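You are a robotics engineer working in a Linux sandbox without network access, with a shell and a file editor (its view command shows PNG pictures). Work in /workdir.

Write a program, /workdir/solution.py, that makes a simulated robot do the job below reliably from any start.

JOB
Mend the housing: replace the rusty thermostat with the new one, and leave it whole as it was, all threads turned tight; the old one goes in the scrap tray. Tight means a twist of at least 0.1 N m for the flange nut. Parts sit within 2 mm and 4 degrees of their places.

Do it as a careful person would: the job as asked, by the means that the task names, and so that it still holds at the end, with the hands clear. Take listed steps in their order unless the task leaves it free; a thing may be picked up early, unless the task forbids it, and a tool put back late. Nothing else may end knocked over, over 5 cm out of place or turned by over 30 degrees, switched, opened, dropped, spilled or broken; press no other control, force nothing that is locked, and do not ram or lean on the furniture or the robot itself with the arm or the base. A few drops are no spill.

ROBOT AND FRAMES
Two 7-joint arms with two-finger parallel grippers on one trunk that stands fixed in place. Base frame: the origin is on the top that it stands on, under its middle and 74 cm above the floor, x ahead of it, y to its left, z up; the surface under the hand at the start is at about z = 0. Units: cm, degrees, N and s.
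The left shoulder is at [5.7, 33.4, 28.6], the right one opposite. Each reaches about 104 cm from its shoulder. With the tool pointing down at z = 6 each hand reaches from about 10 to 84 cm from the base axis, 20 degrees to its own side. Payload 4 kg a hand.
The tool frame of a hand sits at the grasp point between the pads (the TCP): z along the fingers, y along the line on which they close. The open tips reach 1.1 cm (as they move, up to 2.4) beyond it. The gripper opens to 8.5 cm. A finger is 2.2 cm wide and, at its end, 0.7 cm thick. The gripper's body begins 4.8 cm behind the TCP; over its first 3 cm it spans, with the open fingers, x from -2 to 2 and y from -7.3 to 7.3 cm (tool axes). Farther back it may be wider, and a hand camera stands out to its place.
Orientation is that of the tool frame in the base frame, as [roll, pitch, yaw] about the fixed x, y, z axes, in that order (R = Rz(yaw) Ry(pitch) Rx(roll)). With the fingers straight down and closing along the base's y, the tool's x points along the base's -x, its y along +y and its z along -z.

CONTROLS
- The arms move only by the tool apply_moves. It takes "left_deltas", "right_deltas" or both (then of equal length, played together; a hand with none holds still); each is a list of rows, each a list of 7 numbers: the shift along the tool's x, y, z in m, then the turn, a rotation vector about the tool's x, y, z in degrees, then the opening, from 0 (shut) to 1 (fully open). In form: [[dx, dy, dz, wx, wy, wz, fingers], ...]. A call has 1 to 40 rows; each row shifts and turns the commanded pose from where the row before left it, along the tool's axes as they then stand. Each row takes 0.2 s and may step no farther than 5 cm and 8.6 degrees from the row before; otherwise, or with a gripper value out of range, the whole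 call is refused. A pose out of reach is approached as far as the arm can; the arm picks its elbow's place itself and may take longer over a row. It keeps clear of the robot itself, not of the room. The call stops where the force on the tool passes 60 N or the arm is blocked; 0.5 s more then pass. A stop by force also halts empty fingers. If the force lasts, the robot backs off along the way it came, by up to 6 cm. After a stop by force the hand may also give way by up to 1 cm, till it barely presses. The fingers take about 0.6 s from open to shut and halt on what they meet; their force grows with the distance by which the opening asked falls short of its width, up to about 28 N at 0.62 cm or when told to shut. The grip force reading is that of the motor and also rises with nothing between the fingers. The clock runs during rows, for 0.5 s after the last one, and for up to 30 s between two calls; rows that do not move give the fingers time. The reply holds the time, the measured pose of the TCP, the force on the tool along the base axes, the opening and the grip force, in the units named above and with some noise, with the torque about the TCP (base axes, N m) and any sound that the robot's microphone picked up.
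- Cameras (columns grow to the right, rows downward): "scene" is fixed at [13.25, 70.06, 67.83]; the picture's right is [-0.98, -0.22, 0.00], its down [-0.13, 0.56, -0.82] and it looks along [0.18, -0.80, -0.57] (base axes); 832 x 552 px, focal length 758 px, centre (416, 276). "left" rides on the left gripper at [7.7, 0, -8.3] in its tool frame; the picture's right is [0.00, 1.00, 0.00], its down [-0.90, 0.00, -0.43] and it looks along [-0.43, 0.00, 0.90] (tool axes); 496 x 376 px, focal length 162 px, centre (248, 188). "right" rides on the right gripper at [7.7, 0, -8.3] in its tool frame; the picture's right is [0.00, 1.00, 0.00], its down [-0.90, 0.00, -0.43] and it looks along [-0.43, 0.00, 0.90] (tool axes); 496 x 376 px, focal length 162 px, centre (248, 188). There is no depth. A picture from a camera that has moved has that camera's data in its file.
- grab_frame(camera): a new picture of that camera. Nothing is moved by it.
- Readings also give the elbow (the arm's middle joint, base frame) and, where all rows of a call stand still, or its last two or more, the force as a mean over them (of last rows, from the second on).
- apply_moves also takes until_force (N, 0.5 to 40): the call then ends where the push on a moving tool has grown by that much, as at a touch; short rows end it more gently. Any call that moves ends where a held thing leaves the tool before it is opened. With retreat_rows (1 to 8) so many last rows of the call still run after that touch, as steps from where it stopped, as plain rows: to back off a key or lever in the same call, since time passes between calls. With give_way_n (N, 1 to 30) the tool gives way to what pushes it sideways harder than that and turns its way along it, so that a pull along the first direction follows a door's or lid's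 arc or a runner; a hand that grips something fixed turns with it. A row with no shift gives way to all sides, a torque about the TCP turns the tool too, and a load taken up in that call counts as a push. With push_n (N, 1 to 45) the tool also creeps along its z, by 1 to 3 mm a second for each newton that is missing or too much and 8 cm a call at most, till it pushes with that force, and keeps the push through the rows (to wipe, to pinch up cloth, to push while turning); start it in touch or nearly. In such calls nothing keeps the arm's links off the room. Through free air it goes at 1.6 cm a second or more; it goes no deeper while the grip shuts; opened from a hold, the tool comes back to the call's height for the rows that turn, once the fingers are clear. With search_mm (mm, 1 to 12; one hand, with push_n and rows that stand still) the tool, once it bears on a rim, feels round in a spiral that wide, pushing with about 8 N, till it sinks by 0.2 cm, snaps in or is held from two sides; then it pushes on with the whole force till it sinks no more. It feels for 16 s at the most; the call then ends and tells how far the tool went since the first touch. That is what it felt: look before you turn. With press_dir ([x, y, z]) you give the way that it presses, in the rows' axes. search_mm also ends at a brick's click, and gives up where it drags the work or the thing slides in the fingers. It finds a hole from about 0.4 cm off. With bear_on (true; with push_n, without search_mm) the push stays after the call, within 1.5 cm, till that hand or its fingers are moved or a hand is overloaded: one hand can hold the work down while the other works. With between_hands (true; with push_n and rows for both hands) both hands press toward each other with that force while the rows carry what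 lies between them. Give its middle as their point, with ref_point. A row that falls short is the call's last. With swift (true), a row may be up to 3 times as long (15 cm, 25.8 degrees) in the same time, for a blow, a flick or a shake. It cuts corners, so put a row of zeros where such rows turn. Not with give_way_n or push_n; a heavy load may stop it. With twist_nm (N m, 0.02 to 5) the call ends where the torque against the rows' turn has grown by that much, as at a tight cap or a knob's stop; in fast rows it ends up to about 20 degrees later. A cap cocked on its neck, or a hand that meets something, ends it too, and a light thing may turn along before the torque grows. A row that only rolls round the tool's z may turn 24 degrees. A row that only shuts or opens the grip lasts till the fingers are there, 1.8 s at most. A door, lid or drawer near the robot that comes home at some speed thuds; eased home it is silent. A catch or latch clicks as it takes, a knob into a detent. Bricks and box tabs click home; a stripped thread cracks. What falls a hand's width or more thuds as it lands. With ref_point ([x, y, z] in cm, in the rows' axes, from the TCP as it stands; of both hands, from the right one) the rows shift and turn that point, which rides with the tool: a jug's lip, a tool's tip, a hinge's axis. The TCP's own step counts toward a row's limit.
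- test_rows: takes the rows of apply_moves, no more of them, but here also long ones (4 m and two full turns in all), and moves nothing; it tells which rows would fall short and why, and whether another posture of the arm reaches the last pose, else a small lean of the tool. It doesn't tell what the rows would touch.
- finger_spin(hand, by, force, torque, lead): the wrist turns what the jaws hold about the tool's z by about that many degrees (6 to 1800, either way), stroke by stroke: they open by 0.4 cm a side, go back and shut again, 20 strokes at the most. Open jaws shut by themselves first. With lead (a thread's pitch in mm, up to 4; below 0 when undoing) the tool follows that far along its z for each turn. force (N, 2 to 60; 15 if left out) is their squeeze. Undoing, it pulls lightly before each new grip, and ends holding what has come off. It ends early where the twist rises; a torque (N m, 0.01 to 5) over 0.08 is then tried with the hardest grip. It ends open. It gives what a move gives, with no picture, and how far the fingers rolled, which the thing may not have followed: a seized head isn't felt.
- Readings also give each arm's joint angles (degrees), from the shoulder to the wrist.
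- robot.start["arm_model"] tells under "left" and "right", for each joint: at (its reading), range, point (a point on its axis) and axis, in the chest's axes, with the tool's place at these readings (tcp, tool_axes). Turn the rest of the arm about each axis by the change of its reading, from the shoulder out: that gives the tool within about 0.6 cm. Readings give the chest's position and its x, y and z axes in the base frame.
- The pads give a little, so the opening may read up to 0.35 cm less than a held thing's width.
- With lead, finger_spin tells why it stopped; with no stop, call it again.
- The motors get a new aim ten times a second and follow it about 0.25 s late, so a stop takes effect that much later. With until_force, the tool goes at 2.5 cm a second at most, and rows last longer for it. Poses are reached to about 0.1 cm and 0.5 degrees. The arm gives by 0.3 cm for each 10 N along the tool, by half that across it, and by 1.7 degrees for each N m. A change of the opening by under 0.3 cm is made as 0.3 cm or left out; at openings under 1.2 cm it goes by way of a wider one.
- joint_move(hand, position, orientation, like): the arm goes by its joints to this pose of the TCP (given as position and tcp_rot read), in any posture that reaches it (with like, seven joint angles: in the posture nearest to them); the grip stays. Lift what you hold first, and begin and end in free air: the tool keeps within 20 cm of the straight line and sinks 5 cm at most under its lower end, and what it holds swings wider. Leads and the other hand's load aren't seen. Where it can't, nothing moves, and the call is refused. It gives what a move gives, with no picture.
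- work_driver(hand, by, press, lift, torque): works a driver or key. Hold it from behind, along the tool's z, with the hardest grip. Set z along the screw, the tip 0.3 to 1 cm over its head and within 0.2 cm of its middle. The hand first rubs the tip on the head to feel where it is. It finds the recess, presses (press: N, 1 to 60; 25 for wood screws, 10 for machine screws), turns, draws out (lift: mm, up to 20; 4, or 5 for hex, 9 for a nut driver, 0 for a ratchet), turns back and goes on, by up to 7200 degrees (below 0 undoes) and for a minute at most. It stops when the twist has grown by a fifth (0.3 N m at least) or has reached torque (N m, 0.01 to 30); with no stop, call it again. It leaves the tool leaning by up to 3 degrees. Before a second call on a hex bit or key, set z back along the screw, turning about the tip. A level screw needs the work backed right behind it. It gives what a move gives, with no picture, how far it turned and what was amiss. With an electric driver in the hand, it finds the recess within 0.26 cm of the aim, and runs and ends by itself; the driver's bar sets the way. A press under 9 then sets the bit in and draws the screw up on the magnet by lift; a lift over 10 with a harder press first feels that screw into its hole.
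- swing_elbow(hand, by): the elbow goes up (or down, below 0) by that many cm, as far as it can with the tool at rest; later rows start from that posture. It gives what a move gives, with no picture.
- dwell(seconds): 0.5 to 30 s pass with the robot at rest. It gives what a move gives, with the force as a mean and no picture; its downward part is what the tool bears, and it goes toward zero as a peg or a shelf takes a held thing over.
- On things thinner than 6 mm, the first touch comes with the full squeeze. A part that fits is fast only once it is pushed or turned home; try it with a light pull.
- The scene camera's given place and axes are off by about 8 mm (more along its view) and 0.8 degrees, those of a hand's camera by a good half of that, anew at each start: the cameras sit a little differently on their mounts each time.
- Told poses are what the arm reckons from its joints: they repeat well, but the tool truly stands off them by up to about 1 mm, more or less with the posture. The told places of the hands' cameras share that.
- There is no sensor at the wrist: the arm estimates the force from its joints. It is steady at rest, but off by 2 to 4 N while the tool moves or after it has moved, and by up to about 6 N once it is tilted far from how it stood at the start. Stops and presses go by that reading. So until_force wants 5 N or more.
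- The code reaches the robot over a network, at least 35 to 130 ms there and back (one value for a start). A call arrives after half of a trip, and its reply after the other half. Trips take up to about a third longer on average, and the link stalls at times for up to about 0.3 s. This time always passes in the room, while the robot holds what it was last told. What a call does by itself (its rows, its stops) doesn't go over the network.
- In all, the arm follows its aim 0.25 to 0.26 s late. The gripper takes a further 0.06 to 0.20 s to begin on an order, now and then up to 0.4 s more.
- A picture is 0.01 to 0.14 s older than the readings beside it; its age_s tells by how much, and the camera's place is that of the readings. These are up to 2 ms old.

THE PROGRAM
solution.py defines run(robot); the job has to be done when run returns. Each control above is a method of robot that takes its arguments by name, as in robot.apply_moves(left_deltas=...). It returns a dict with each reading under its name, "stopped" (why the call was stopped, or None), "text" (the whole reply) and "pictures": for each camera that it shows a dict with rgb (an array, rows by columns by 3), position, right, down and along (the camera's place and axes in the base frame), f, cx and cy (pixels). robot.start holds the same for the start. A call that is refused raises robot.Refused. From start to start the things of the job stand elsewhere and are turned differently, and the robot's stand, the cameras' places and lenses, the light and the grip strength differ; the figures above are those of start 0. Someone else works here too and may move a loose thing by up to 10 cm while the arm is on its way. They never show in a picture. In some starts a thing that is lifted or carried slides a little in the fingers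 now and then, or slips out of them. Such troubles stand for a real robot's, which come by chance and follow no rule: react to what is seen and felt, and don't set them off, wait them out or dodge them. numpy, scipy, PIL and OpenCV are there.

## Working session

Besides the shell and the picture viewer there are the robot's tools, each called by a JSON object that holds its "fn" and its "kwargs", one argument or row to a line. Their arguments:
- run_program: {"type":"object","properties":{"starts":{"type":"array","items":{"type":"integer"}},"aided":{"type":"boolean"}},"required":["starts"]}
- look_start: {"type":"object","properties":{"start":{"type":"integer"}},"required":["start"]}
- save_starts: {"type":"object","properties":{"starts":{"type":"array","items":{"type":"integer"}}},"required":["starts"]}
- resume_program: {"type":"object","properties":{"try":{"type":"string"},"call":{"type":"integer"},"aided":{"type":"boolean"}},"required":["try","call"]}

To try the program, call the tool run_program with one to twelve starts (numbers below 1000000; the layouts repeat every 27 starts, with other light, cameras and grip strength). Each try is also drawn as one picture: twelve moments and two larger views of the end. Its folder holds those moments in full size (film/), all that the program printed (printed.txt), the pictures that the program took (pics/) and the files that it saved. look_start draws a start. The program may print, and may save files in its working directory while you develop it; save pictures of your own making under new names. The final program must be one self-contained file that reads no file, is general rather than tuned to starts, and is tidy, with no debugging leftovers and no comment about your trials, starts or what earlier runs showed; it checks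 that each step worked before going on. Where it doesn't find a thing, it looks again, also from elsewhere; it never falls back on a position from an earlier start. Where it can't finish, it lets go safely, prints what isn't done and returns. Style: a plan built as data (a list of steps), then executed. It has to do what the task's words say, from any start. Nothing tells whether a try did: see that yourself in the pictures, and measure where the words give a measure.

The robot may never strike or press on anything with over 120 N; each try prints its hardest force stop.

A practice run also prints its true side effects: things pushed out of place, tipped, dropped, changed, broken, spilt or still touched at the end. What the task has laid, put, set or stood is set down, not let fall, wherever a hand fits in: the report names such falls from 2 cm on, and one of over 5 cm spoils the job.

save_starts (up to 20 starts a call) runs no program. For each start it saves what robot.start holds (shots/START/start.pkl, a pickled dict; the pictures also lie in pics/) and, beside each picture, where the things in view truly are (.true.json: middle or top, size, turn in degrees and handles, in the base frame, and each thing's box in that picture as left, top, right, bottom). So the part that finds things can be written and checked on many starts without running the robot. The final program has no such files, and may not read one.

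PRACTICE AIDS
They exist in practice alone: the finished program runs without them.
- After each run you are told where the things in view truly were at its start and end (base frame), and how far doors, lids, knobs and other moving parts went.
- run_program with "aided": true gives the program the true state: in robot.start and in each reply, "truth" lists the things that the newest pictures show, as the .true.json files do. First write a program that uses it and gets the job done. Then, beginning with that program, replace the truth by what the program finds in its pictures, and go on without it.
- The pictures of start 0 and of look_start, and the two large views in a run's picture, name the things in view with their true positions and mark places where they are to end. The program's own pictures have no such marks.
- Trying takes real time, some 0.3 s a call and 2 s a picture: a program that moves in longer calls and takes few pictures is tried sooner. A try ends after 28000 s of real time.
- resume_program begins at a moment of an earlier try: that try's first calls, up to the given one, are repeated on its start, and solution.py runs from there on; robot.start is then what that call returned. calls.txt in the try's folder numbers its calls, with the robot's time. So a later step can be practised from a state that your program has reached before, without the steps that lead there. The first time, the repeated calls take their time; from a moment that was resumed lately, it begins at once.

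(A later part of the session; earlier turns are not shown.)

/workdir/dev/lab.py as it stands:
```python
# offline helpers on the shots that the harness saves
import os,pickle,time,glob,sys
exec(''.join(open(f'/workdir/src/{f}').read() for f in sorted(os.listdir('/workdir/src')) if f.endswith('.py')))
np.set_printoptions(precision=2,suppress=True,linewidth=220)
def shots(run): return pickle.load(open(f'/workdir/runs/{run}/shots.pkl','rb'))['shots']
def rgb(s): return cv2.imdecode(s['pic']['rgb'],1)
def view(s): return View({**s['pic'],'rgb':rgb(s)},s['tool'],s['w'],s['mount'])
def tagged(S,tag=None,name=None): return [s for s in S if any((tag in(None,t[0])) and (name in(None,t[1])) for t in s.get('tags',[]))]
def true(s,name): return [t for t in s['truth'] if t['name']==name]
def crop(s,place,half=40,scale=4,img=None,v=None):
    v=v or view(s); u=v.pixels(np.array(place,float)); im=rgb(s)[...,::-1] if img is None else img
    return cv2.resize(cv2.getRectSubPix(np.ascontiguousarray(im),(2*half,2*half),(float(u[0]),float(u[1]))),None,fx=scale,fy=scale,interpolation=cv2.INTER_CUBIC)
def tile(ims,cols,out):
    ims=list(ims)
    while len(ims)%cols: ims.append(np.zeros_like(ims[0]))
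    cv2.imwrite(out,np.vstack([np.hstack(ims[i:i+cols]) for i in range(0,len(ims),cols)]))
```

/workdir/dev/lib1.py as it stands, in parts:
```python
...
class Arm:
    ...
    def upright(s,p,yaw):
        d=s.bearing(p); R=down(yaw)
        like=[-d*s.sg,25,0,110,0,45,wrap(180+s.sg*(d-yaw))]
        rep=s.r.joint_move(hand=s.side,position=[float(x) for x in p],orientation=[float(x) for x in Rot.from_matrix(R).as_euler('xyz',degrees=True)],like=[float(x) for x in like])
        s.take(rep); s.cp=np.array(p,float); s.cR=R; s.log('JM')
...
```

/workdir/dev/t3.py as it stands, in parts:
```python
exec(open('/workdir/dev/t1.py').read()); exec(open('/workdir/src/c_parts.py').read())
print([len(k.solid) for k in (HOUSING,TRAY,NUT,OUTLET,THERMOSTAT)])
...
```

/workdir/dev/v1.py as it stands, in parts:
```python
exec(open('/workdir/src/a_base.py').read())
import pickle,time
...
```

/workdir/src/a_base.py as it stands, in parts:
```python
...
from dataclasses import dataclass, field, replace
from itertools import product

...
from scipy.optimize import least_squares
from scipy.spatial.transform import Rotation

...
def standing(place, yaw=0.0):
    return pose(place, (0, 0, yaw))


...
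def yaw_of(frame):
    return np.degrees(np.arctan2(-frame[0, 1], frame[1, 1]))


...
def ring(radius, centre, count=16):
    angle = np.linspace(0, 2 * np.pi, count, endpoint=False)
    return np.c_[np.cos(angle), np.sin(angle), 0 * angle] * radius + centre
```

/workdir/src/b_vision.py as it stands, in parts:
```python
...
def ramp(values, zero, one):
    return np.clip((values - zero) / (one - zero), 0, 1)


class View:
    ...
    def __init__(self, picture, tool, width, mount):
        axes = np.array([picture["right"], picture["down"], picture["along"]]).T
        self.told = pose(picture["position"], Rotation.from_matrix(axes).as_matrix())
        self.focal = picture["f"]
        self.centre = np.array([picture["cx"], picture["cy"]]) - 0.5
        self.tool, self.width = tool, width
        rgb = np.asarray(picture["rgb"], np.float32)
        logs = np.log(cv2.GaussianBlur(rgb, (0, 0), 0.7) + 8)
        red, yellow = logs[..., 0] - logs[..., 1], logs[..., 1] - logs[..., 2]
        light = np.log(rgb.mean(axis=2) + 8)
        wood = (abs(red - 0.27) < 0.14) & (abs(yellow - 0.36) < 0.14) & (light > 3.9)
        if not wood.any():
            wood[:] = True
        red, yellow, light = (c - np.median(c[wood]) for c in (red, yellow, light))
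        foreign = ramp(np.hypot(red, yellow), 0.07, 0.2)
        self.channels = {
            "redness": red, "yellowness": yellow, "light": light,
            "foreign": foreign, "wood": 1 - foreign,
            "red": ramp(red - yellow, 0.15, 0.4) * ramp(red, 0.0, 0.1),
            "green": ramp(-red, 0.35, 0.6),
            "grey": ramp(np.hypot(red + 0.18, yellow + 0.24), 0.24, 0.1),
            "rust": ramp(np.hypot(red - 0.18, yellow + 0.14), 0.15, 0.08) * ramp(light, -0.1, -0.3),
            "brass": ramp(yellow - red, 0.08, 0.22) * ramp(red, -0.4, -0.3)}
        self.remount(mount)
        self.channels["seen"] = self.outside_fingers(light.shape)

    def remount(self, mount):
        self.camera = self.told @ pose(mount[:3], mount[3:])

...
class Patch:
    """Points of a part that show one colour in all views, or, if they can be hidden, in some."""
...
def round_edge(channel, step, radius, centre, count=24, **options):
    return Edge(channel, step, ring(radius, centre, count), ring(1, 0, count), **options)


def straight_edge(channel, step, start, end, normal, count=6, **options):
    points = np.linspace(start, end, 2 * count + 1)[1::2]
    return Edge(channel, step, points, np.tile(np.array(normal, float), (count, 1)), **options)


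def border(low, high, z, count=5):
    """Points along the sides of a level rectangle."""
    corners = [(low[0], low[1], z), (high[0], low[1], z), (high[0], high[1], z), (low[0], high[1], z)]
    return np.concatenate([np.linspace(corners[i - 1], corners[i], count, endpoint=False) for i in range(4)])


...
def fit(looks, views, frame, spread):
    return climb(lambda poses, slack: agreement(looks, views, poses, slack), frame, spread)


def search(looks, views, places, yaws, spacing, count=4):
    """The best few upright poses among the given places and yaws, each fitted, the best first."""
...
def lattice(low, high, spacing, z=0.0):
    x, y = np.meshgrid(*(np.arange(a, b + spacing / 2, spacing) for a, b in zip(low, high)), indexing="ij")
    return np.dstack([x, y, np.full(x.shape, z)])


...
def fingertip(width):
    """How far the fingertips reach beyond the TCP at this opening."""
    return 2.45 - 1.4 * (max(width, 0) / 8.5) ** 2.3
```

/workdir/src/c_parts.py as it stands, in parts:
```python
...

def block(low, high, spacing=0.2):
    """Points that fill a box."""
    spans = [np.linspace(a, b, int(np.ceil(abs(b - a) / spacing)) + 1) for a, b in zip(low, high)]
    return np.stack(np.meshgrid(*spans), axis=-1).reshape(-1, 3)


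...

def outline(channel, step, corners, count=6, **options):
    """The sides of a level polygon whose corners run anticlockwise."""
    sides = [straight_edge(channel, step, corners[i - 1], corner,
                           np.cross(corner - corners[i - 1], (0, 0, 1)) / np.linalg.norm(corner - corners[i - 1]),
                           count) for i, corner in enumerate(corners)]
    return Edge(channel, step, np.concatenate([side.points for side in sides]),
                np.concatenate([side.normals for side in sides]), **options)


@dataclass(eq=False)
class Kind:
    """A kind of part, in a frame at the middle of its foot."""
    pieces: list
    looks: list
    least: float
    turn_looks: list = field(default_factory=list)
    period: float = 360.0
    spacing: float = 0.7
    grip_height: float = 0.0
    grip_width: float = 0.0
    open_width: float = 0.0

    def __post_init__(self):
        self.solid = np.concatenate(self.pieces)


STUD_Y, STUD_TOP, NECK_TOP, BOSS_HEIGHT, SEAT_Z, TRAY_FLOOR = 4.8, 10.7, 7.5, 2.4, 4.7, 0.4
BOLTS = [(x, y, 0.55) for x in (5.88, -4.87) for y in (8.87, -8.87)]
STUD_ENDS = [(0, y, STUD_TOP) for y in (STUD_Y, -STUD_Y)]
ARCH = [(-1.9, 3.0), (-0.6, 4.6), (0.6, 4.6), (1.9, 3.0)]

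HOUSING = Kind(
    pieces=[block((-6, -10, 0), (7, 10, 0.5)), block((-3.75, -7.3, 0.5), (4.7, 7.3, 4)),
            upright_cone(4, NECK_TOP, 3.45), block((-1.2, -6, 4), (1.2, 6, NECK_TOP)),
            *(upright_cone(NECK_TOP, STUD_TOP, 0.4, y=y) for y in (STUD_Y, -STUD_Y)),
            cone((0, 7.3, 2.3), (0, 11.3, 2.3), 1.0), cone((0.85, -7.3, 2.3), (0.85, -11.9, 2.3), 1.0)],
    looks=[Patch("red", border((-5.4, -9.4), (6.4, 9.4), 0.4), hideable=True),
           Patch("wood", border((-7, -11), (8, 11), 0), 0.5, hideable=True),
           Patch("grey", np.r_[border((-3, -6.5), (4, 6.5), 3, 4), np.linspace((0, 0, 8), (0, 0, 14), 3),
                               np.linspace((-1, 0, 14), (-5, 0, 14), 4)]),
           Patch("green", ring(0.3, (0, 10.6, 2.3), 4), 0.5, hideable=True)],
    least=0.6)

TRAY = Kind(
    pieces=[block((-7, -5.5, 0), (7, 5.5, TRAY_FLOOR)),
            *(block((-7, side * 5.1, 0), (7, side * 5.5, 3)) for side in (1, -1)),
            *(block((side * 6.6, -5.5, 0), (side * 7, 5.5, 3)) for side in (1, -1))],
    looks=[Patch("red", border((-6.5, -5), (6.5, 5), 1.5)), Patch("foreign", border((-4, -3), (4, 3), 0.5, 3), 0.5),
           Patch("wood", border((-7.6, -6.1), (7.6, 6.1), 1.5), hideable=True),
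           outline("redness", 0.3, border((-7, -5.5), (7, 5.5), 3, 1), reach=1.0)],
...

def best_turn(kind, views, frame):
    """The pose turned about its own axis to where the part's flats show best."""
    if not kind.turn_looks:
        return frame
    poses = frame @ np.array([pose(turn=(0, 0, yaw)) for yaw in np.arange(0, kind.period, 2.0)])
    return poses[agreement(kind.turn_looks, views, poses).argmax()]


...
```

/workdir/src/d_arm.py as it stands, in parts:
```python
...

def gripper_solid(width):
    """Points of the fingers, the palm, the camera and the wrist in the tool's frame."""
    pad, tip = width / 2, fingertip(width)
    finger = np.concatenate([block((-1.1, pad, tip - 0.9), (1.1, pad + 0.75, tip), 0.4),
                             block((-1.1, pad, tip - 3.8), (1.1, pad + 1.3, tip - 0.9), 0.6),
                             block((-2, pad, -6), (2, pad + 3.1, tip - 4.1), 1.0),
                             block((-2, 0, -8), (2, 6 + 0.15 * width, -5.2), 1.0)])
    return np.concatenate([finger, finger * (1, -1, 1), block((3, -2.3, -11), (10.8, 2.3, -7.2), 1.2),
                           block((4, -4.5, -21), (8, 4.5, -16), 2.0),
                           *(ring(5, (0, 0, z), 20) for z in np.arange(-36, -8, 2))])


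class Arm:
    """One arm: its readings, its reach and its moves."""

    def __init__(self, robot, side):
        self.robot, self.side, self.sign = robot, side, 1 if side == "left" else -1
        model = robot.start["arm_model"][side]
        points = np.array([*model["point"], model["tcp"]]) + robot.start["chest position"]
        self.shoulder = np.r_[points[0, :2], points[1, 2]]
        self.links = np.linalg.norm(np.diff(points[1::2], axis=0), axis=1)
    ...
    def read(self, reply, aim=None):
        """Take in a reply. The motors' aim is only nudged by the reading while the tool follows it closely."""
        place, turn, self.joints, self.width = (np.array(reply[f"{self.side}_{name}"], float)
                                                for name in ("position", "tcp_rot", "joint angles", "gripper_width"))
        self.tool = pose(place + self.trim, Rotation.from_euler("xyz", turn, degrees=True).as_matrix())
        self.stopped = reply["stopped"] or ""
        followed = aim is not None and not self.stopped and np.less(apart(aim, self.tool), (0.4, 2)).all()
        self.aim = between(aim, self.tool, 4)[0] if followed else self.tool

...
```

View /workdir/dev/out/a1.png

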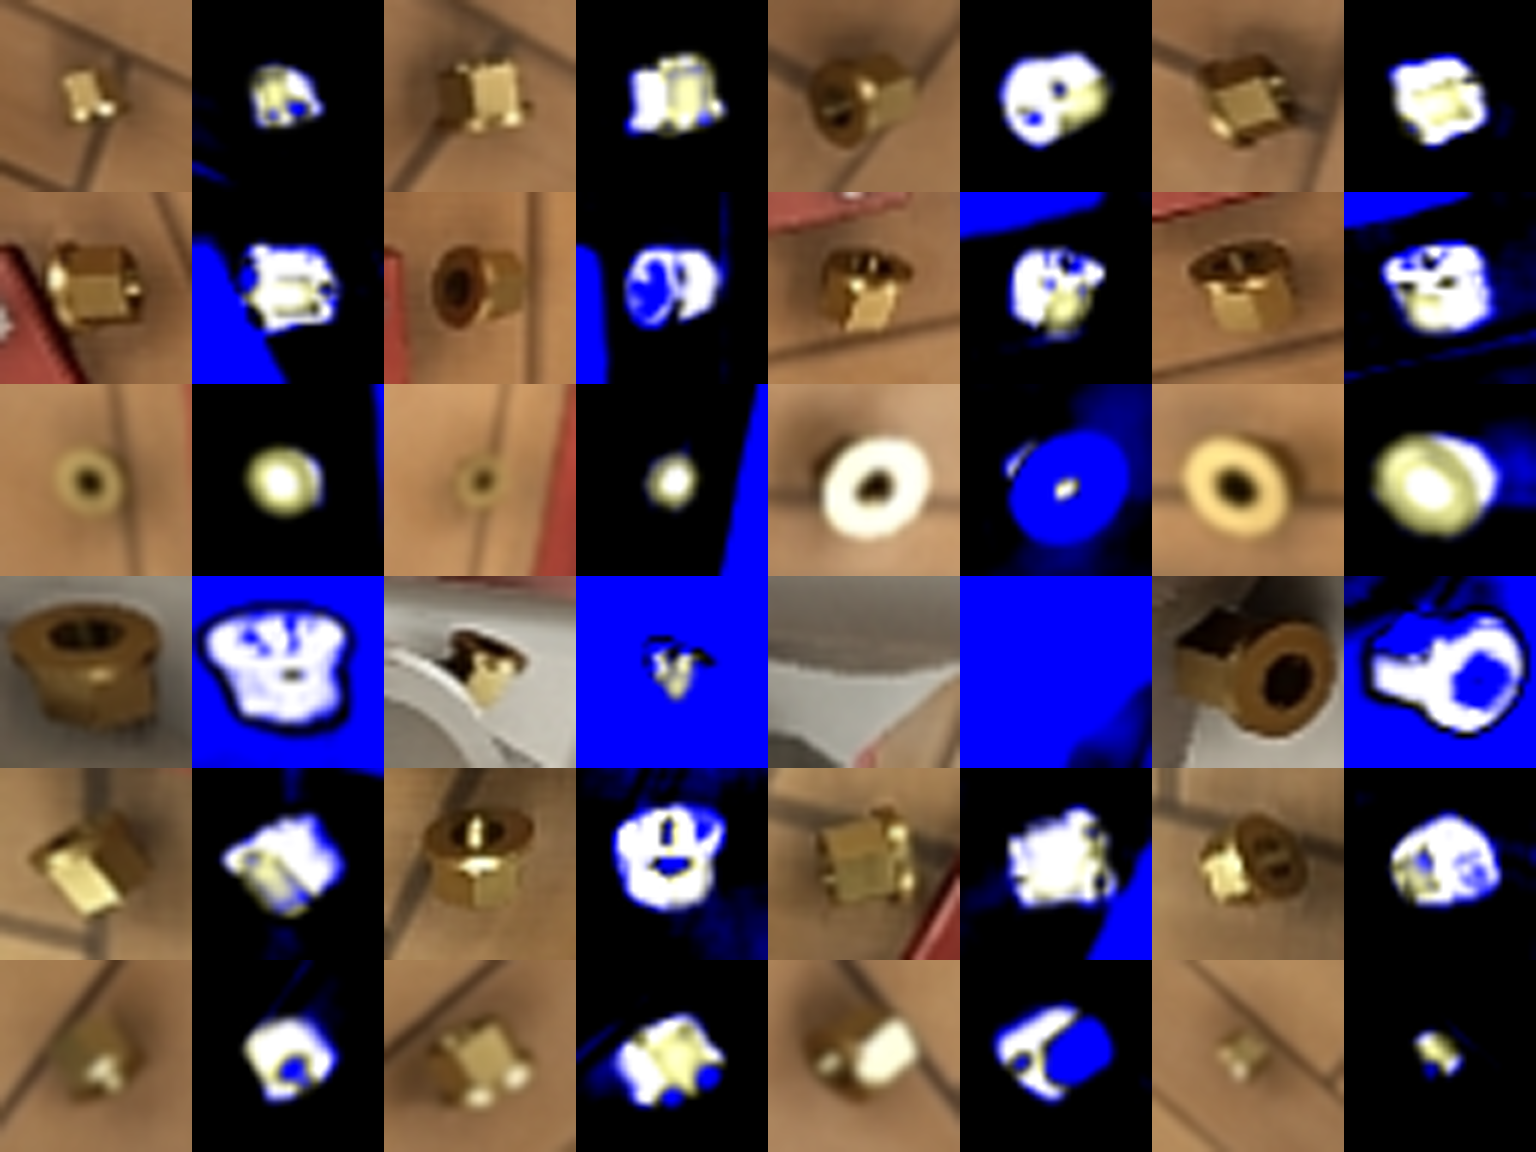

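```bash
cd /workdir && python3 - <<'E'
s=open('src/c_parts.py').read()
a=s.index("def block(low"); b=s.index("def outline(")
s=s[:a]+'''def block(low, high):
    return np.array(list(product(*zip(low, high))), float)


def cone(start, end, radius, end_radius=None):
    turn = Rotation.align_vectors([np.subtract(end, start)], [(0, 0, 1)])[0]
    return np.r_[turn.apply(ring(radius, 0)) + start, turn.apply(ring(end_radius or radius, 0)) + end]


def post(low, high, radius, top_radius=None, y=0.0):
    return cone((0, y, low), (0, y, high), radius, top_radius)


def skin(corners, spacing):
    """Points on and just under the surface of the convex body with these corners."""
    spans = [np.linspace(a, b, int(np.ceil((b - a) / spacing)) + 1) for a, b in zip(corners.min(0), corners.max(0))]
    points = np.stack(np.meshgrid(*spans), axis=-1).reshape(-1, 3)
    planes = np.unique(ConvexHull(corners).equations.round(4), axis=0)
    outside = (points @ planes[:, :3].T + planes[:, 3]).max(axis=1)
    return np.r_[corners, points[(outside < 0.01) & (outside > -spacing)]]


'''+s[b:]
a=s.index("@dataclass(eq=False)\nclass Kind"); b=s.index("def best_turn(")
s=s[:a]+'''@dataclass(eq=False)
class Kind:
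    """A kind of thing, in a frame at the middle of its foot: its convex pieces by colour, and how it looks upright."""
    pieces: dict
    looks: list = field(default_factory=list)
    least: float = 0.6
    turn_looks: list = field(default_factory=list)
    period: float = 360.0
    grip_height: float = 0.0
    grip_width: float = 0.0
    open_width: float = 0.0

    def __post_init__(self):
        self.bodies = [piece for pieces in self.pieces.values() for piece in pieces]
        self.corners = np.concatenate(self.bodies)
        self.solid = np.concatenate([skin(body, 0.2 if np.ptp(body) < 25 else 0.3) for body in self.bodies])
        self.middle = self.solid.mean(axis=0)
        self.radius = np.linalg.norm(self.corners - self.middle, axis=1).max()


STUD_Y, STUD_TOP, NECK_TOP, BOSS_HEIGHT, SEAT_Z, TRAY_FLOOR = 4.8, 10.7, 7.5, 2.4, 4.7, 0.4
BOLTS = [(x, y, 0.55) for x in (5.88, -4.87) for y in (8.87, -8.87)]
STUD_ENDS = [(0, y, STUD_TOP) for y in (STUD_Y, -STUD_Y)]
ARCH = [(-1.9, 3.0), (-0.6, 4.6), (0.6, 4.6), (1.9, 3.0)]
TENT = np.array([(x, y, z) for y in (-21, 21) for x, z in ((-9.65, 0), (0, 26.5), (9.65, 0))])


def flange(low, high):
    return np.concatenate([post(low, high, 3.0), *(post(low, high, 1.1, y=y) for y in (STUD_Y, -STUD_Y))])


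TRUNK = Kind({"any": [post(0, 50, 5, y=33) + (6, 0, 0), post(0, 50, 5, y=-33) + (6, 0, 0), post(0, 50, 5)]})

LEAFLET = Kind(
    pieces={"any": [TENT]},
    looks=[Patch("foreign", border((-9, -20), (-4, 20), 0, 8) @ [[1, 0, 2.75], [0, 1, 0], [0, 0, 0]] + (0, 0, 26.5)),
           straight_edge("foreign", 0.7, TENT[0], TENT[3], (-1, 0, 0), 16, reach=2.0),
           *(straight_edge("foreign", 0.7, TENT[at], TENT[at + 1], (0, side, 0), 8, reach=2.0, weight=0.5)
             for at, side in ((0, -1), (3, 1)))],
    least=0.4)

HOUSING = Kind(
    pieces={"red": [block((-6, -10, 0), (7, 10, 0.5))],
            "grey": [block((-3.75, -7.3, 0.5), (4.7, 7.3, 4)), post(4, NECK_TOP, 3.45), flange(4, NECK_TOP),
                     *(post(NECK_TOP, STUD_TOP, 0.4, y=y) for y in (STUD_Y, -STUD_Y)),
                     cone((0.85, -7.3, 2.3), (0.85, -11.9, 2.3), 1.0)],
            "any": [cone((0, 7.3, 2.3), (0, 11.3, 2.3), 1.2)]},
    looks=[Patch("red", border((-5.4, -9.4), (6.4, 9.4), 0.4), hideable=True),
           Patch("wood", border((-7, -11), (8, 11), 0), 0.5, hideable=True),
           Patch("grey", np.r_[border((-3, -6.5), (4, 6.5), 3, 4), np.linspace((0, 0, 8), (0, 0, 14), 3),
                               np.linspace((-1, 0, 14), (-5, 0, 14), 4)]),
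           Patch("green", ring(0.3, (0, 10.6, 2.3), 4), 0.5, hideable=True)])

TRAY = Kind(
    pieces={"red": [block((-7, -5.5, 0), (7, 5.5, TRAY_FLOOR)),
                    *(block((-7, side * 5.1, 0), (7, side * 5.5, 3)) for side in (1, -1)),
                    *(block((side * 6.6, -5.5, 0), (side * 7, 5.5, 3)) for side in (1, -1))]},
    looks=[Patch("red", border((-6.5, -5), (6.5, 5), 1.5)), Patch("foreign", border((-4, -3), (4, 3), 0.5, 3), 0.5),
           Patch("wood", border((-7.6, -6.1), (7.6, 6.1), 1.5), hideable=True),
           outline("redness", 0.3, border((-7, -5.5), (7, 5.5), 3, 1), reach=1.0)],
    period=180)

NUT = Kind(
    pieces={"brass": [post(0, 0.2, 0.85), post(0.2, 1.1, 0.7)]},
    looks=[round_edge("brass", 0.7, 0.75, (0, 0, 0.55), 12, reach=0.6),
           Patch("brass", ring(0.35, (0, 0, 0.55), 6), 0.5),
           round_edge("light", -0.8, 0.38, (0, 0, 1.1), 16)],
    turn_looks=[outline("redness", -0.08, ring(0.75, (0, 0, 1.1), 6), 4, reach=0.08)],
    least=0.5, period=60, grip_height=2.75, grip_width=1.28, open_width=2.6)

OUTLET = Kind(
    pieces={"grey": [post(0, 0.6, 3.45), flange(0, 0.6), post(0.6, 2, 2.8), post(2, 4, 2.8, 1.5),
                     np.r_[post(4, 5.2, 1.5), cone((-0.4, 0, 6.1), (-0.5, 0, 6.2), 1.5), cone((-1.3, 0, 6.5), (-1.4, 0, 6.5), 1.5)],
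                     cone((-1.3, 0, 6.5), (-5.85, 0, 6.5), 1.5, 1.6),
                     *(post(0, BOSS_HEIGHT, 1.1, y=y) for y in (STUD_Y, -STUD_Y))]},
    looks=[Patch("grey", np.r_[ring(2.2, (0, 0, 2), 8), np.linspace((0, -5, 1.5), (0, 5, 1.5), 6),
                               np.linspace((-1, 0, 6.5), (-5.3, 0, 6.5), 6)]),
           *(straight_edge("grey", 0.7, (-1.5, side * 1.5, 6.5), (-5.5, side * 1.5, 6.5), (0, side, 0),
                           reach=0.8, weight=0.25) for side in (1, -1)),
           *(round_edge("light", -0.6, 0.45, (0, y, BOSS_HEIGHT), 16, weight=0.75) for y in (STUD_Y, -STUD_Y))],
    least=0.75, grip_height=6.7, grip_width=3.0, open_width=5.1)

CAGE, SEAL = post(0, 2.45, 1.6), post(2.45, 2.8, 2.7)
BRIDGE = np.array([(x, y, z) for x, z in ARCH for y in (0.6, -0.6)])

THERMOSTAT = Kind(
    pieces={"brass": [CAGE], "dark": [SEAL], "grey": [BRIDGE, post(2.45, 2.8, 2.4)]},
    looks=[round_edge("light", 0.6, 2.39, (0, 0, 2.8), 32), round_edge("light", -0.6, 2.68, (0, 0, 2.7), 32, weight=0.5),
           round_edge("foreign", 0.7, 2.7, (0, 0, 2.7), 16, reach=0.7)],
    turn_looks=[*(straight_edge("light", 0.12, (a[0], side * 0.6, a[1]), (b[0], side * 0.6, b[1]), (0, side, 0),
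                                signed=False) for side in (1, -1) for a, b in zip(ARCH, ARCH[1:])),
                *(straight_edge("light", 0.12, (side * 0.6, -0.6, 4.6), (side * 0.6, 0.6, 4.6), (side, 0, 0),
                                signed=False) for side in (1, -1))],
    least=0.45, period=180, grip_height=5.6, grip_width=1.2, open_width=3.0)

RUSTY = replace(
    THERMOSTAT, pieces={"rust": [CAGE, BRIDGE, post(2.45, 2.8, 2.4)], "dark": [SEAL]},
    looks=[round_edge("rust", 0.7, 2.39, (0, 0, 2.8), 32, reach=0.7),
           round_edge("light", -0.4, 2.68, (0, 0, 2.7), 32, weight=0.5),
           Patch("rust", np.r_[ring(1.8, (0, 0, 2.8), 12), ring(0.4, (0, 0, 3.5), 4)], 0.5)])


'''+s[b:]
open('src/c_parts.py','w').write(s)

s=open('src/a_base.py').read()
s=s.replace("from scipy.spatial.transform","from scipy.spatial import ConvexHull, cKDTree\nfrom scipy.spatial.transform").replace("from itertools","from functools import lru_cache\nfrom itertools")
open('src/a_base.py','w').write(s)
s=open('src/b_vision.py').read()
s=s.replace('''            "rust": ramp(''','''            "dark": ramp(light, -0.6, -0.9) * foreign * ramp(red, 0.3, 0.15),
            "rust": ramp(''')
open('src/b_vision.py','w').write(s)
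s=open('src/d_arm.py').read()
a=s.index("def gripper_solid(width):"); b=s.index("class Arm:")
s=s[:a]+'''@lru_cache
def gripper_solid(width):
    """Points of the fingers, the palm, the camera and the wrist in the tool's frame."""
    pad, tip = width / 2, fingertip(width)
    finger = np.concatenate([skin(block((-1.1, pad, tip - 0.9), (1.1, pad + 0.75, tip)), 0.4),
                             skin(block((-1.1, pad, tip - 3.8), (1.1, pad + 1.3, tip - 0.9)), 0.6),
                             skin(block((-2, pad, -6), (2, pad + 3.1, tip - 4.1)), 1.0),
                             skin(block((-2, 0, -8), (2, 6 + 0.15 * width, -5.2)), 1.0)])
    return np.concatenate([finger, finger * (1, -1, 1), skin(block((3, -2.3, -11), (10.8, 2.3, -7.2)), 1.2),
                           skin(block((4, -4.5, -21), (8, 4.5, -16)), 2.0),
                           *(ring(5, (0, 0, z), 20) for z in np.arange(-36, -8, 2))])


'''+s[b:]
s=s.replace('''        place, turn, self.joints, self.width = (np.array(reply[f"{self.side}_{name}"], float)
                                                for name in ("position", "tcp_rot", "joint angles", "gripper_width"))
''','''        place, turn, self.joints, self.width = (
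            reply[f"{self.side}_{name}"] for name in ("position", "tcp_rot", "joint angles", "gripper_width"))
''')
open('src/d_arm.py','w').write(s)
E
cat > dev/a4.py <<'E'
t0=__import__('time').time()
exec(open('/workdir/dev/lab.py').read())
print('load',time.time()-t0,[len(k.solid) for k in (TRUNK,LEAFLET,HOUSING,TRAY,NUT,OUTLET,THERMOSTAT)],len(gripper_solid(3)))
for run in sorted(glob.glob('/workdir/runs/01[89]_*')):
    run=os.path.basename(run); S=shots(run)[:18]; V=[view(s) for s in S]
    for s,v in zip(S,V): v.remount([x for x in shots(run) if x['side']==s['side']][-1]['mount']) if 0 else None
    tt=[t for s in S for t in true(s,'leaflet')]
    t0=time.time(); r=search(LEAFLET.looks,V[:2]+V[2::8],lattice((44,-40),(80,50),3).reshape(-1,3),np.arange(-45,46,7.5),3,3)
    F,sc=fit(LEAFLET.looks,V,r[0][0],(1,1,0,0,0,2))
    T=standing((*tt[0]['centre'][:2],0),tt[0]['yaw']+90) if tt else np.eye(4)
    print(run,(np.linalg.inv(T)@r[0][0])[:2,3],(np.linalg.inv(T)@F)[:2,3],round(yaw_of(F)-yaw_of(T),1),[round(float(x[1]),2) for x in r],round(float(sc),2),f'{time.time()-t0:.1f}s')
E
python3 dev/a4.py
```

```text
load 0.6116976737976074 [67884, 50628, 60151, 24620, 368, 14913, 4947] 1644
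018_start27 [0.18 0.71] [0.14 0.06] -0.3 [0.53, 0.53, 0.52] 0.46 0.3s
018_start28 [0.16 0.03] [ 0.2  -0.72] -0.5 [0.42, 0.42, 0.38] 0.42 0.3s
018_start29 [ 0.18 -0.37] [ 0.34 -0.46] -0.3 [0.43, 0.42, 0.39] 0.37 0.3s
018_start30 [-0.19  0.18] [-0.16  0.24] 0.4 [0.42, 0.42, 0.42] 0.37 0.3s
018_start31 [-0.05 -0.17] [-0.1   0.12] 0.4 [0.38, 0.32, 0.29] 0.38 0.3s
018_start32 [1.32 0.33] [0.8  0.46] 1.6 [0.51, 0.51, 0.51] 0.36 0.3s
018_start33 [-0.18 -0.21] [ 0.   -0.84] -0.2 [0.44, 0.44, 0.39] 0.42 0.3s
018_start34 [-0.67 -0.38] [0.03 0.6 ] 1.6 [0.43, 0.43, 0.4] 0.32 0.3s
018_start35 [-0.01 -0.43] [-0.56 -0.53] -1.0 [0.48, 0.45, 0.32] 0.37 0.4s
018_start36 [-0.06 -0.36] [-0.02 -0.22] -0.2 [0.45, 0.45, 0.45] 0.42 0.3s
018_start37 [ 0.71 -0.68] [ 0.77 -0.64] 0.2 [0.47, 0.46, 0.44] 0.4 0.4s
018_start38 [-0.29 -0.99] [-0.14 -0.22] -0.5 [0.47, 0.43, 0.42] 0.41 0.3s
019_start39 [-0.28  0.61] [-0.35 -0.36] 0.2 [0.46, 0.32, 0.29] 0.37 0.3s
019_start40 [-0.68  0.22] [-0.71  0.18] 0.4 [0.43, 0.43, 0.43] 0.36 0.3s
019_start41 [-0.25 -0.61] [ 0.04 -0.22] 0.1 [0.52, 0.51, 0.33] 0.36 0.4s
019_start42 [-0.12 -0.54] [-0.11 -0.58] -0.7 [0.56, 0.55, 0.3] 0.41 0.4s
019_start43 [ 0.09 -0.24] [ 0.19 -0.25] -0.2 [0.54, 0.54, 0.26] 0.49 0.4s
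019_start44 [-0.18 -0.3 ] [-0.13  0.2 ] -0.0 [0.5, 0.5, 0.47] 0.42 0.4s
019_start45 [-0.26 -0.33] [-0.18 -0.21] 0.0 [0.49, 0.49, 0.27] 0.43 0.4s
019_start46 [ 0.49 -0.82] [ 0.31 -1.09] -1.1 [0.44, 0.43, 0.42] 0.34 0.3s
019_start47 [-0.35 -0.91] [ 0.37 -0.32] -0.1 [0.43, 0.34, 0.29] 0.35 0.4s
019_start48 [-0.35 -0.15] [-0.29 -0.23] -0.1 [0.48, 0.48, 0.48] 0.41 0.3s
019_start49 [0.5  0.33] [-0.45  0.18] 0.1 [0.42, 0.42, 0.42] 0.34 0.4s
019_start50 [ 0.33 -0.5 ] [0.33 0.03] -0.1 [0.46, 0.4, 0.28] 0.37 0.4s
```

```bash
cd /workdir && ls && wc -l src/*.py dev/*.py && cat src/a_base.py src/b_vision.py
```

```text
dev
pics
runs
shots
solution.py
src
start0
tab.py
    87 src/a_base.py
   177 src/b_vision.py
   181 src/c_parts.py
   155 src/d_arm.py
   158 src/e_bench.py
   323 src/f_job.py
     9 dev/a1.py
    12 dev/a2.py
    10 dev/a3.py
    11 dev/a4.py
    23 dev/e1.py
    45 dev/e10.py
    15 dev/e11.py
    14 dev/e2.py
     9 dev/e3.py
    12 dev/e4.py
     9 dev/e5.py
    25 dev/e6.py
    19 dev/e7.py
    30 dev/e8.py
    23 dev/e9.py
    12 dev/fake.py
    16 dev/geo.py
   164 dev/harness.py
    16 dev/lab.py
    67 dev/lib0.py
    81 dev/lib1.py
    10 dev/mont.py
    18 dev/sheet.py
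     8 dev/show0.py
     9 dev/t1.py
    16 dev/t1a.py
    39 dev/t1b.py
    18 dev/t2.py
    18 dev/t3.py
    66 dev/v0.py
    57 dev/v1.py
    26 dev/x1.py
    51 dev/x2.py
  2039 total
"""Change the thermostat of a coolant housing. Lengths are in cm, angles in degrees."""

from contextlib import suppress
from dataclasses import dataclass, field, replace
from functools import lru_cache
from itertools import product

import cv2
import numpy as np
from scipy.ndimage import maximum_filter1d
from scipy.optimize import least_squares
from scipy.spatial import ConvexHull, cKDTree
from scipy.spatial.transform import Rotation


class Trouble(Exception):
    """A step went wrong in a way that another attempt may mend."""


# ---------------------------------------------------------------- geometry

def wrap(angle, period=360.0):
    return (angle + period / 2) % period - period / 2


def turned(vector):
    return cv2.Rodrigues(np.radians(np.asarray(vector, float)))[0]


def turn_of(rotation):
    return Rotation.from_matrix(rotation).as_rotvec(degrees=True)


def pose(place=(0, 0, 0), turn=(0, 0, 0)):
    """A 4 x 4 pose from a place and a rotation vector or matrix."""
    result = np.eye(4)
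    result[:3, :3] = turn if np.ndim(turn) == 2 else turned(turn)
    result[:3, 3] = place
    return result


def standing(place, yaw=0.0):
    return pose(place, (0, 0, yaw))


def pointing_down(place, yaw=0.0):
    """A tool pose with the fingers down; at yaw 0 the camera is on the side of -x."""
    return standing(place, yaw) @ pose(turn=(0, 180, 0))


def shifted(frame, by):
    return pose(by) @ frame


def raised(frame, by):
    return shifted(frame, (0, 0, by))


def placed(frame, points):
    return np.asarray(points, float) @ np.swapaxes(frame[..., :3, :3], -1, -2) + (
        frame[..., None, :3, 3] if frame.ndim > 2 else frame[:3, 3])


def yaw_of(frame):
    return np.degrees(np.arctan2(-frame[0, 1], frame[1, 1]))


def tilt_of(frame):
    return np.degrees(np.arccos(np.clip(frame[2, 2], -1, 1)))


def apart(first, second):
    """The distance and the angle between two poses."""
    return (np.linalg.norm(first[:3, 3] - second[:3, 3]),
            np.linalg.norm(turn_of(first[:3, :3].T @ second[:3, :3])))


def between(start, end, count):
    """Evenly spaced poses after `start`, up to `end`."""
    shift, turn = end[:3, 3] - start[:3, 3], turn_of(start[:3, :3].T @ end[:3, :3])
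    return [pose(start[:3, 3] + share * shift, start[:3, :3] @ turned(share * turn))
            for share in np.linspace(0, 1, count + 1)[1:]]


def ring(radius, centre, count=16):
    angle = np.linspace(0, 2 * np.pi, count, endpoint=False)
    return np.c_[np.cos(angle), np.sin(angle), 0 * angle] * radius + centre


# ---------------------------------------------------------------- pictures

def ramp(values, zero, one):
    return np.clip((values - zero) / (one - zero), 0, 1)


class View:
    """A picture of a hand camera, in channels that are zero on the bare wooden top."""

    def __init__(self, picture, tool, width, mount):
        axes = np.array([picture["right"], picture["down"], picture["along"]]).T
        self.told = pose(picture["position"], Rotation.from_matrix(axes).as_matrix())
        self.focal = picture["f"]
        self.centre = np.array([picture["cx"], picture["cy"]]) - 0.5
        self.tool, self.width = tool, width
        rgb = np.asarray(picture["rgb"], np.float32)
        logs = np.log(cv2.GaussianBlur(rgb, (0, 0), 0.7) + 8)
        red, yellow = logs[..., 0] - logs[..., 1], logs[..., 1] - logs[..., 2]
        light = np.log(rgb.mean(axis=2) + 8)
        wood = (abs(red - 0.27) < 0.14) & (abs(yellow - 0.36) < 0.14) & (light > 3.9)
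        if not wood.any():
            wood[:] = True
        red, yellow, light = (c - np.median(c[wood]) for c in (red, yellow, light))
        foreign = ramp(np.hypot(red, yellow), 0.07, 0.2)
        self.channels = {
            "redness": red, "yellowness": yellow, "light": light,
            "foreign": foreign, "wood": 1 - foreign,
            "red": ramp(red - yellow, 0.15, 0.4) * ramp(red, 0.0, 0.1),
            "green": ramp(-red, 0.35, 0.6),
            "grey": ramp(np.hypot(red + 0.18, yellow + 0.24), 0.24, 0.1),
            "dark": ramp(light, -0.6, -0.9) * foreign * ramp(red, 0.3, 0.15),
            "rust": ramp(np.hypot(red - 0.18, yellow + 0.14), 0.15, 0.08) * ramp(light, -0.1, -0.3),
            "brass": ramp(yellow - red, 0.08, 0.22) * ramp(red, -0.4, -0.3)}
        self.remount(mount)
        self.channels["seen"] = self.outside_fingers(light.shape)

    def remount(self, mount):
        self.camera = self.told @ pose(mount[:3], mount[3:])

    def pixels(self, points):
        local = (points - self.camera[:3, 3]) @ self.camera[:3, :3]
        return local[..., :2] / np.maximum(local[..., 2:], 0.5) * self.focal + self.centre

    def outside_fingers(self, shape):
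        pad, tip = self.width / 2, fingertip(self.width) - 0.2
        outline = [(0, -4.8), (0.73 * pad - 0.1, -4.2), (0.73 * pad - 0.1, 0.75 * tip - 2), (pad - 0.15, tip),
                   (pad + 0.8, tip), (pad + 0.8, tip - 0.8), (pad + 1.4, tip - 0.9), (pad + 1.45, tip - 3.6),
                   (pad + 3.3, tip - 4.1), (6.2 + 0.3 * pad, -6), (9, -8.2), (0, -8.2)]
        seen = np.ones(shape, np.float32)
        for side in (1, -1):
            corners = self.pixels(placed(self.tool, [(1.1, side * y, z) for y, z in outline]))
            cv2.fillPoly(seen, [np.round(corners).astype(np.int32)], 0)
        return seen

    def sample(self, points, *names):
        """The named channels at an array (rows, columns, 3) of points."""
        at = self.pixels(points).astype(np.float32)
        return [cv2.remap(self.channels[name], at, None, cv2.INTER_LINEAR) for name in names]


@dataclass
class Edge:
    """A line on a part across which a channel falls by about `step` along the normals."""
    channel: str
    step: float
    points: np.ndarray
    normals: np.ndarray
    reach: float = 0.15
    weight: float = 1.0
    signed: bool = True

    def shown(self, views, poses, slack):
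        across = self.normals * np.clip(slack, min(0.15, self.reach), self.reach)
        points = placed(poses, np.r_[self.points - across, self.points + across])
        total, share = 0.0, 0.0
        for view in views:
            (inner, outer), (seen_in, seen_out) = (
                np.hsplit(values, 2) for values in view.sample(points, self.channel, "seen"))
            seen = seen_in * seen_out
            fall = (np.tanh((inner - outer) / self.step) * seen).mean(axis=1)
            total += fall if self.signed else abs(fall)
            share += 0.85 * seen.mean(axis=1) + 0.15
        return total / share


@dataclass
class Patch:
    """Points of a part that show one colour in all views, or, if they can be hidden, in some."""
    channel: str
    points: np.ndarray
    weight: float = 1.0
    hideable: bool = False

    def shown(self, views, poses, slack):
        points = placed(poses, self.points)
        values, seen = np.swapaxes([view.sample(points, self.channel, "seen") for view in views], 0, 1)
        if self.hideable:
            return (values * seen).max(axis=0).mean(axis=1)
        return ((values * seen).sum(axis=0) / (0.9 * seen + 0.1).sum(axis=0)).mean(axis=1)


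def round_edge(channel, step, radius, centre, count=24, **options):
    return Edge(channel, step, ring(radius, centre, count), ring(1, 0, count), **options)


def straight_edge(channel, step, start, end, normal, count=6, **options):
    points = np.linspace(start, end, 2 * count + 1)[1::2]
    return Edge(channel, step, points, np.tile(np.array(normal, float), (count, 1)), **options)


def border(low, high, z, count=5):
    """Points along the sides of a level rectangle."""
    corners = [(low[0], low[1], z), (high[0], low[1], z), (high[0], high[1], z), (low[0], high[1], z)]
    return np.concatenate([np.linspace(corners[i - 1], corners[i], count, endpoint=False) for i in range(4)])


def agreement(looks, views, poses, slack=0.0):
    """How well these edges and patches show in the views, up to 1, for each pose of an array."""
    total = sum(look.weight * look.shown(views, poses, slack) for look in looks)
    return total / sum(look.weight for look in looks)


def varied(frame, changes):
    """The pose with each change: a shift, and a turn about its own place, both in base axes."""
    poses = np.tile(frame, (len(changes), 1, 1))
    poses[:, :3, 3] += changes[:, :3]
    poses[:, :3, :3] = Rotation.from_rotvec(changes[:, 3:], degrees=True).as_matrix() @ frame[:3, :3]
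    return poses


def climb(score, frame, spread, rounds=14):
    """The best pose near `frame` and its score, by drawing poses from an ever narrower cloud."""
    random = np.random.default_rng(0)
    spread = np.array(spread, float)
    mean, cover = np.zeros(6), np.eye(6)
    for _ in range(rounds):
        draws = random.multivariate_normal(mean, cover, 160, method="eigh")
        slack = 1.5 * (spread * np.sqrt(cover.diagonal()))[:3].max()
        best = draws[np.argsort(-score(varied(frame, draws * spread), slack))[:16]]
        mean, cover = best.mean(axis=0), 0.2 * cover + 0.8 * (best - mean).T @ (best - mean) / len(best)
    found = varied(frame, (mean * spread)[None])
    return found[0], score(found, 0.0)[0]


def fit(looks, views, frame, spread):
    return climb(lambda poses, slack: agreement(looks, views, poses, slack), frame, spread)


def search(looks, views, places, yaws, spacing, count=4):
    """The best few upright poses among the given places and yaws, each fitted, the best first."""
    poses = np.tile([standing((0, 0, 0), yaw) for yaw in yaws], (len(places), 1, 1))
    poses[:, :3, 3] = np.repeat(places, len(yaws), axis=0)
    scores = np.concatenate([agreement(looks, views, poses[at:at + 8000], spacing)
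                             for at in range(0, len(poses), 8000)])
    spread = (spacing / 2, spacing / 2, 0, 0, 0, (yaws[1] - yaws[0]) / 2 if len(yaws) > 1 else 0)
    found = []
    for _ in range(count):
        best = poses[scores.argmax()]
        found.append(fit(looks, views, best, spread))
        scores[np.linalg.norm(poses[:, :3, 3] - best[:3, 3], axis=1) < 3 * spacing] = -1
    return sorted(found, key=lambda item: -item[1])


def lattice(low, high, spacing, z=0.0):
    x, y = np.meshgrid(*(np.arange(a, b + spacing / 2, spacing) for a, b in zip(low, high)), indexing="ij")
    return np.dstack([x, y, np.full(x.shape, z)])


def around(place, reach, spacing):
    return lattice(place[:2] - reach, place[:2] + reach, spacing, place[2]).reshape(-1, 3)


def fingertip(width):
    """How far the fingertips reach beyond the TCP at this opening."""
    return 2.45 - 1.4 * (max(width, 0) / 8.5) ** 2.3
```

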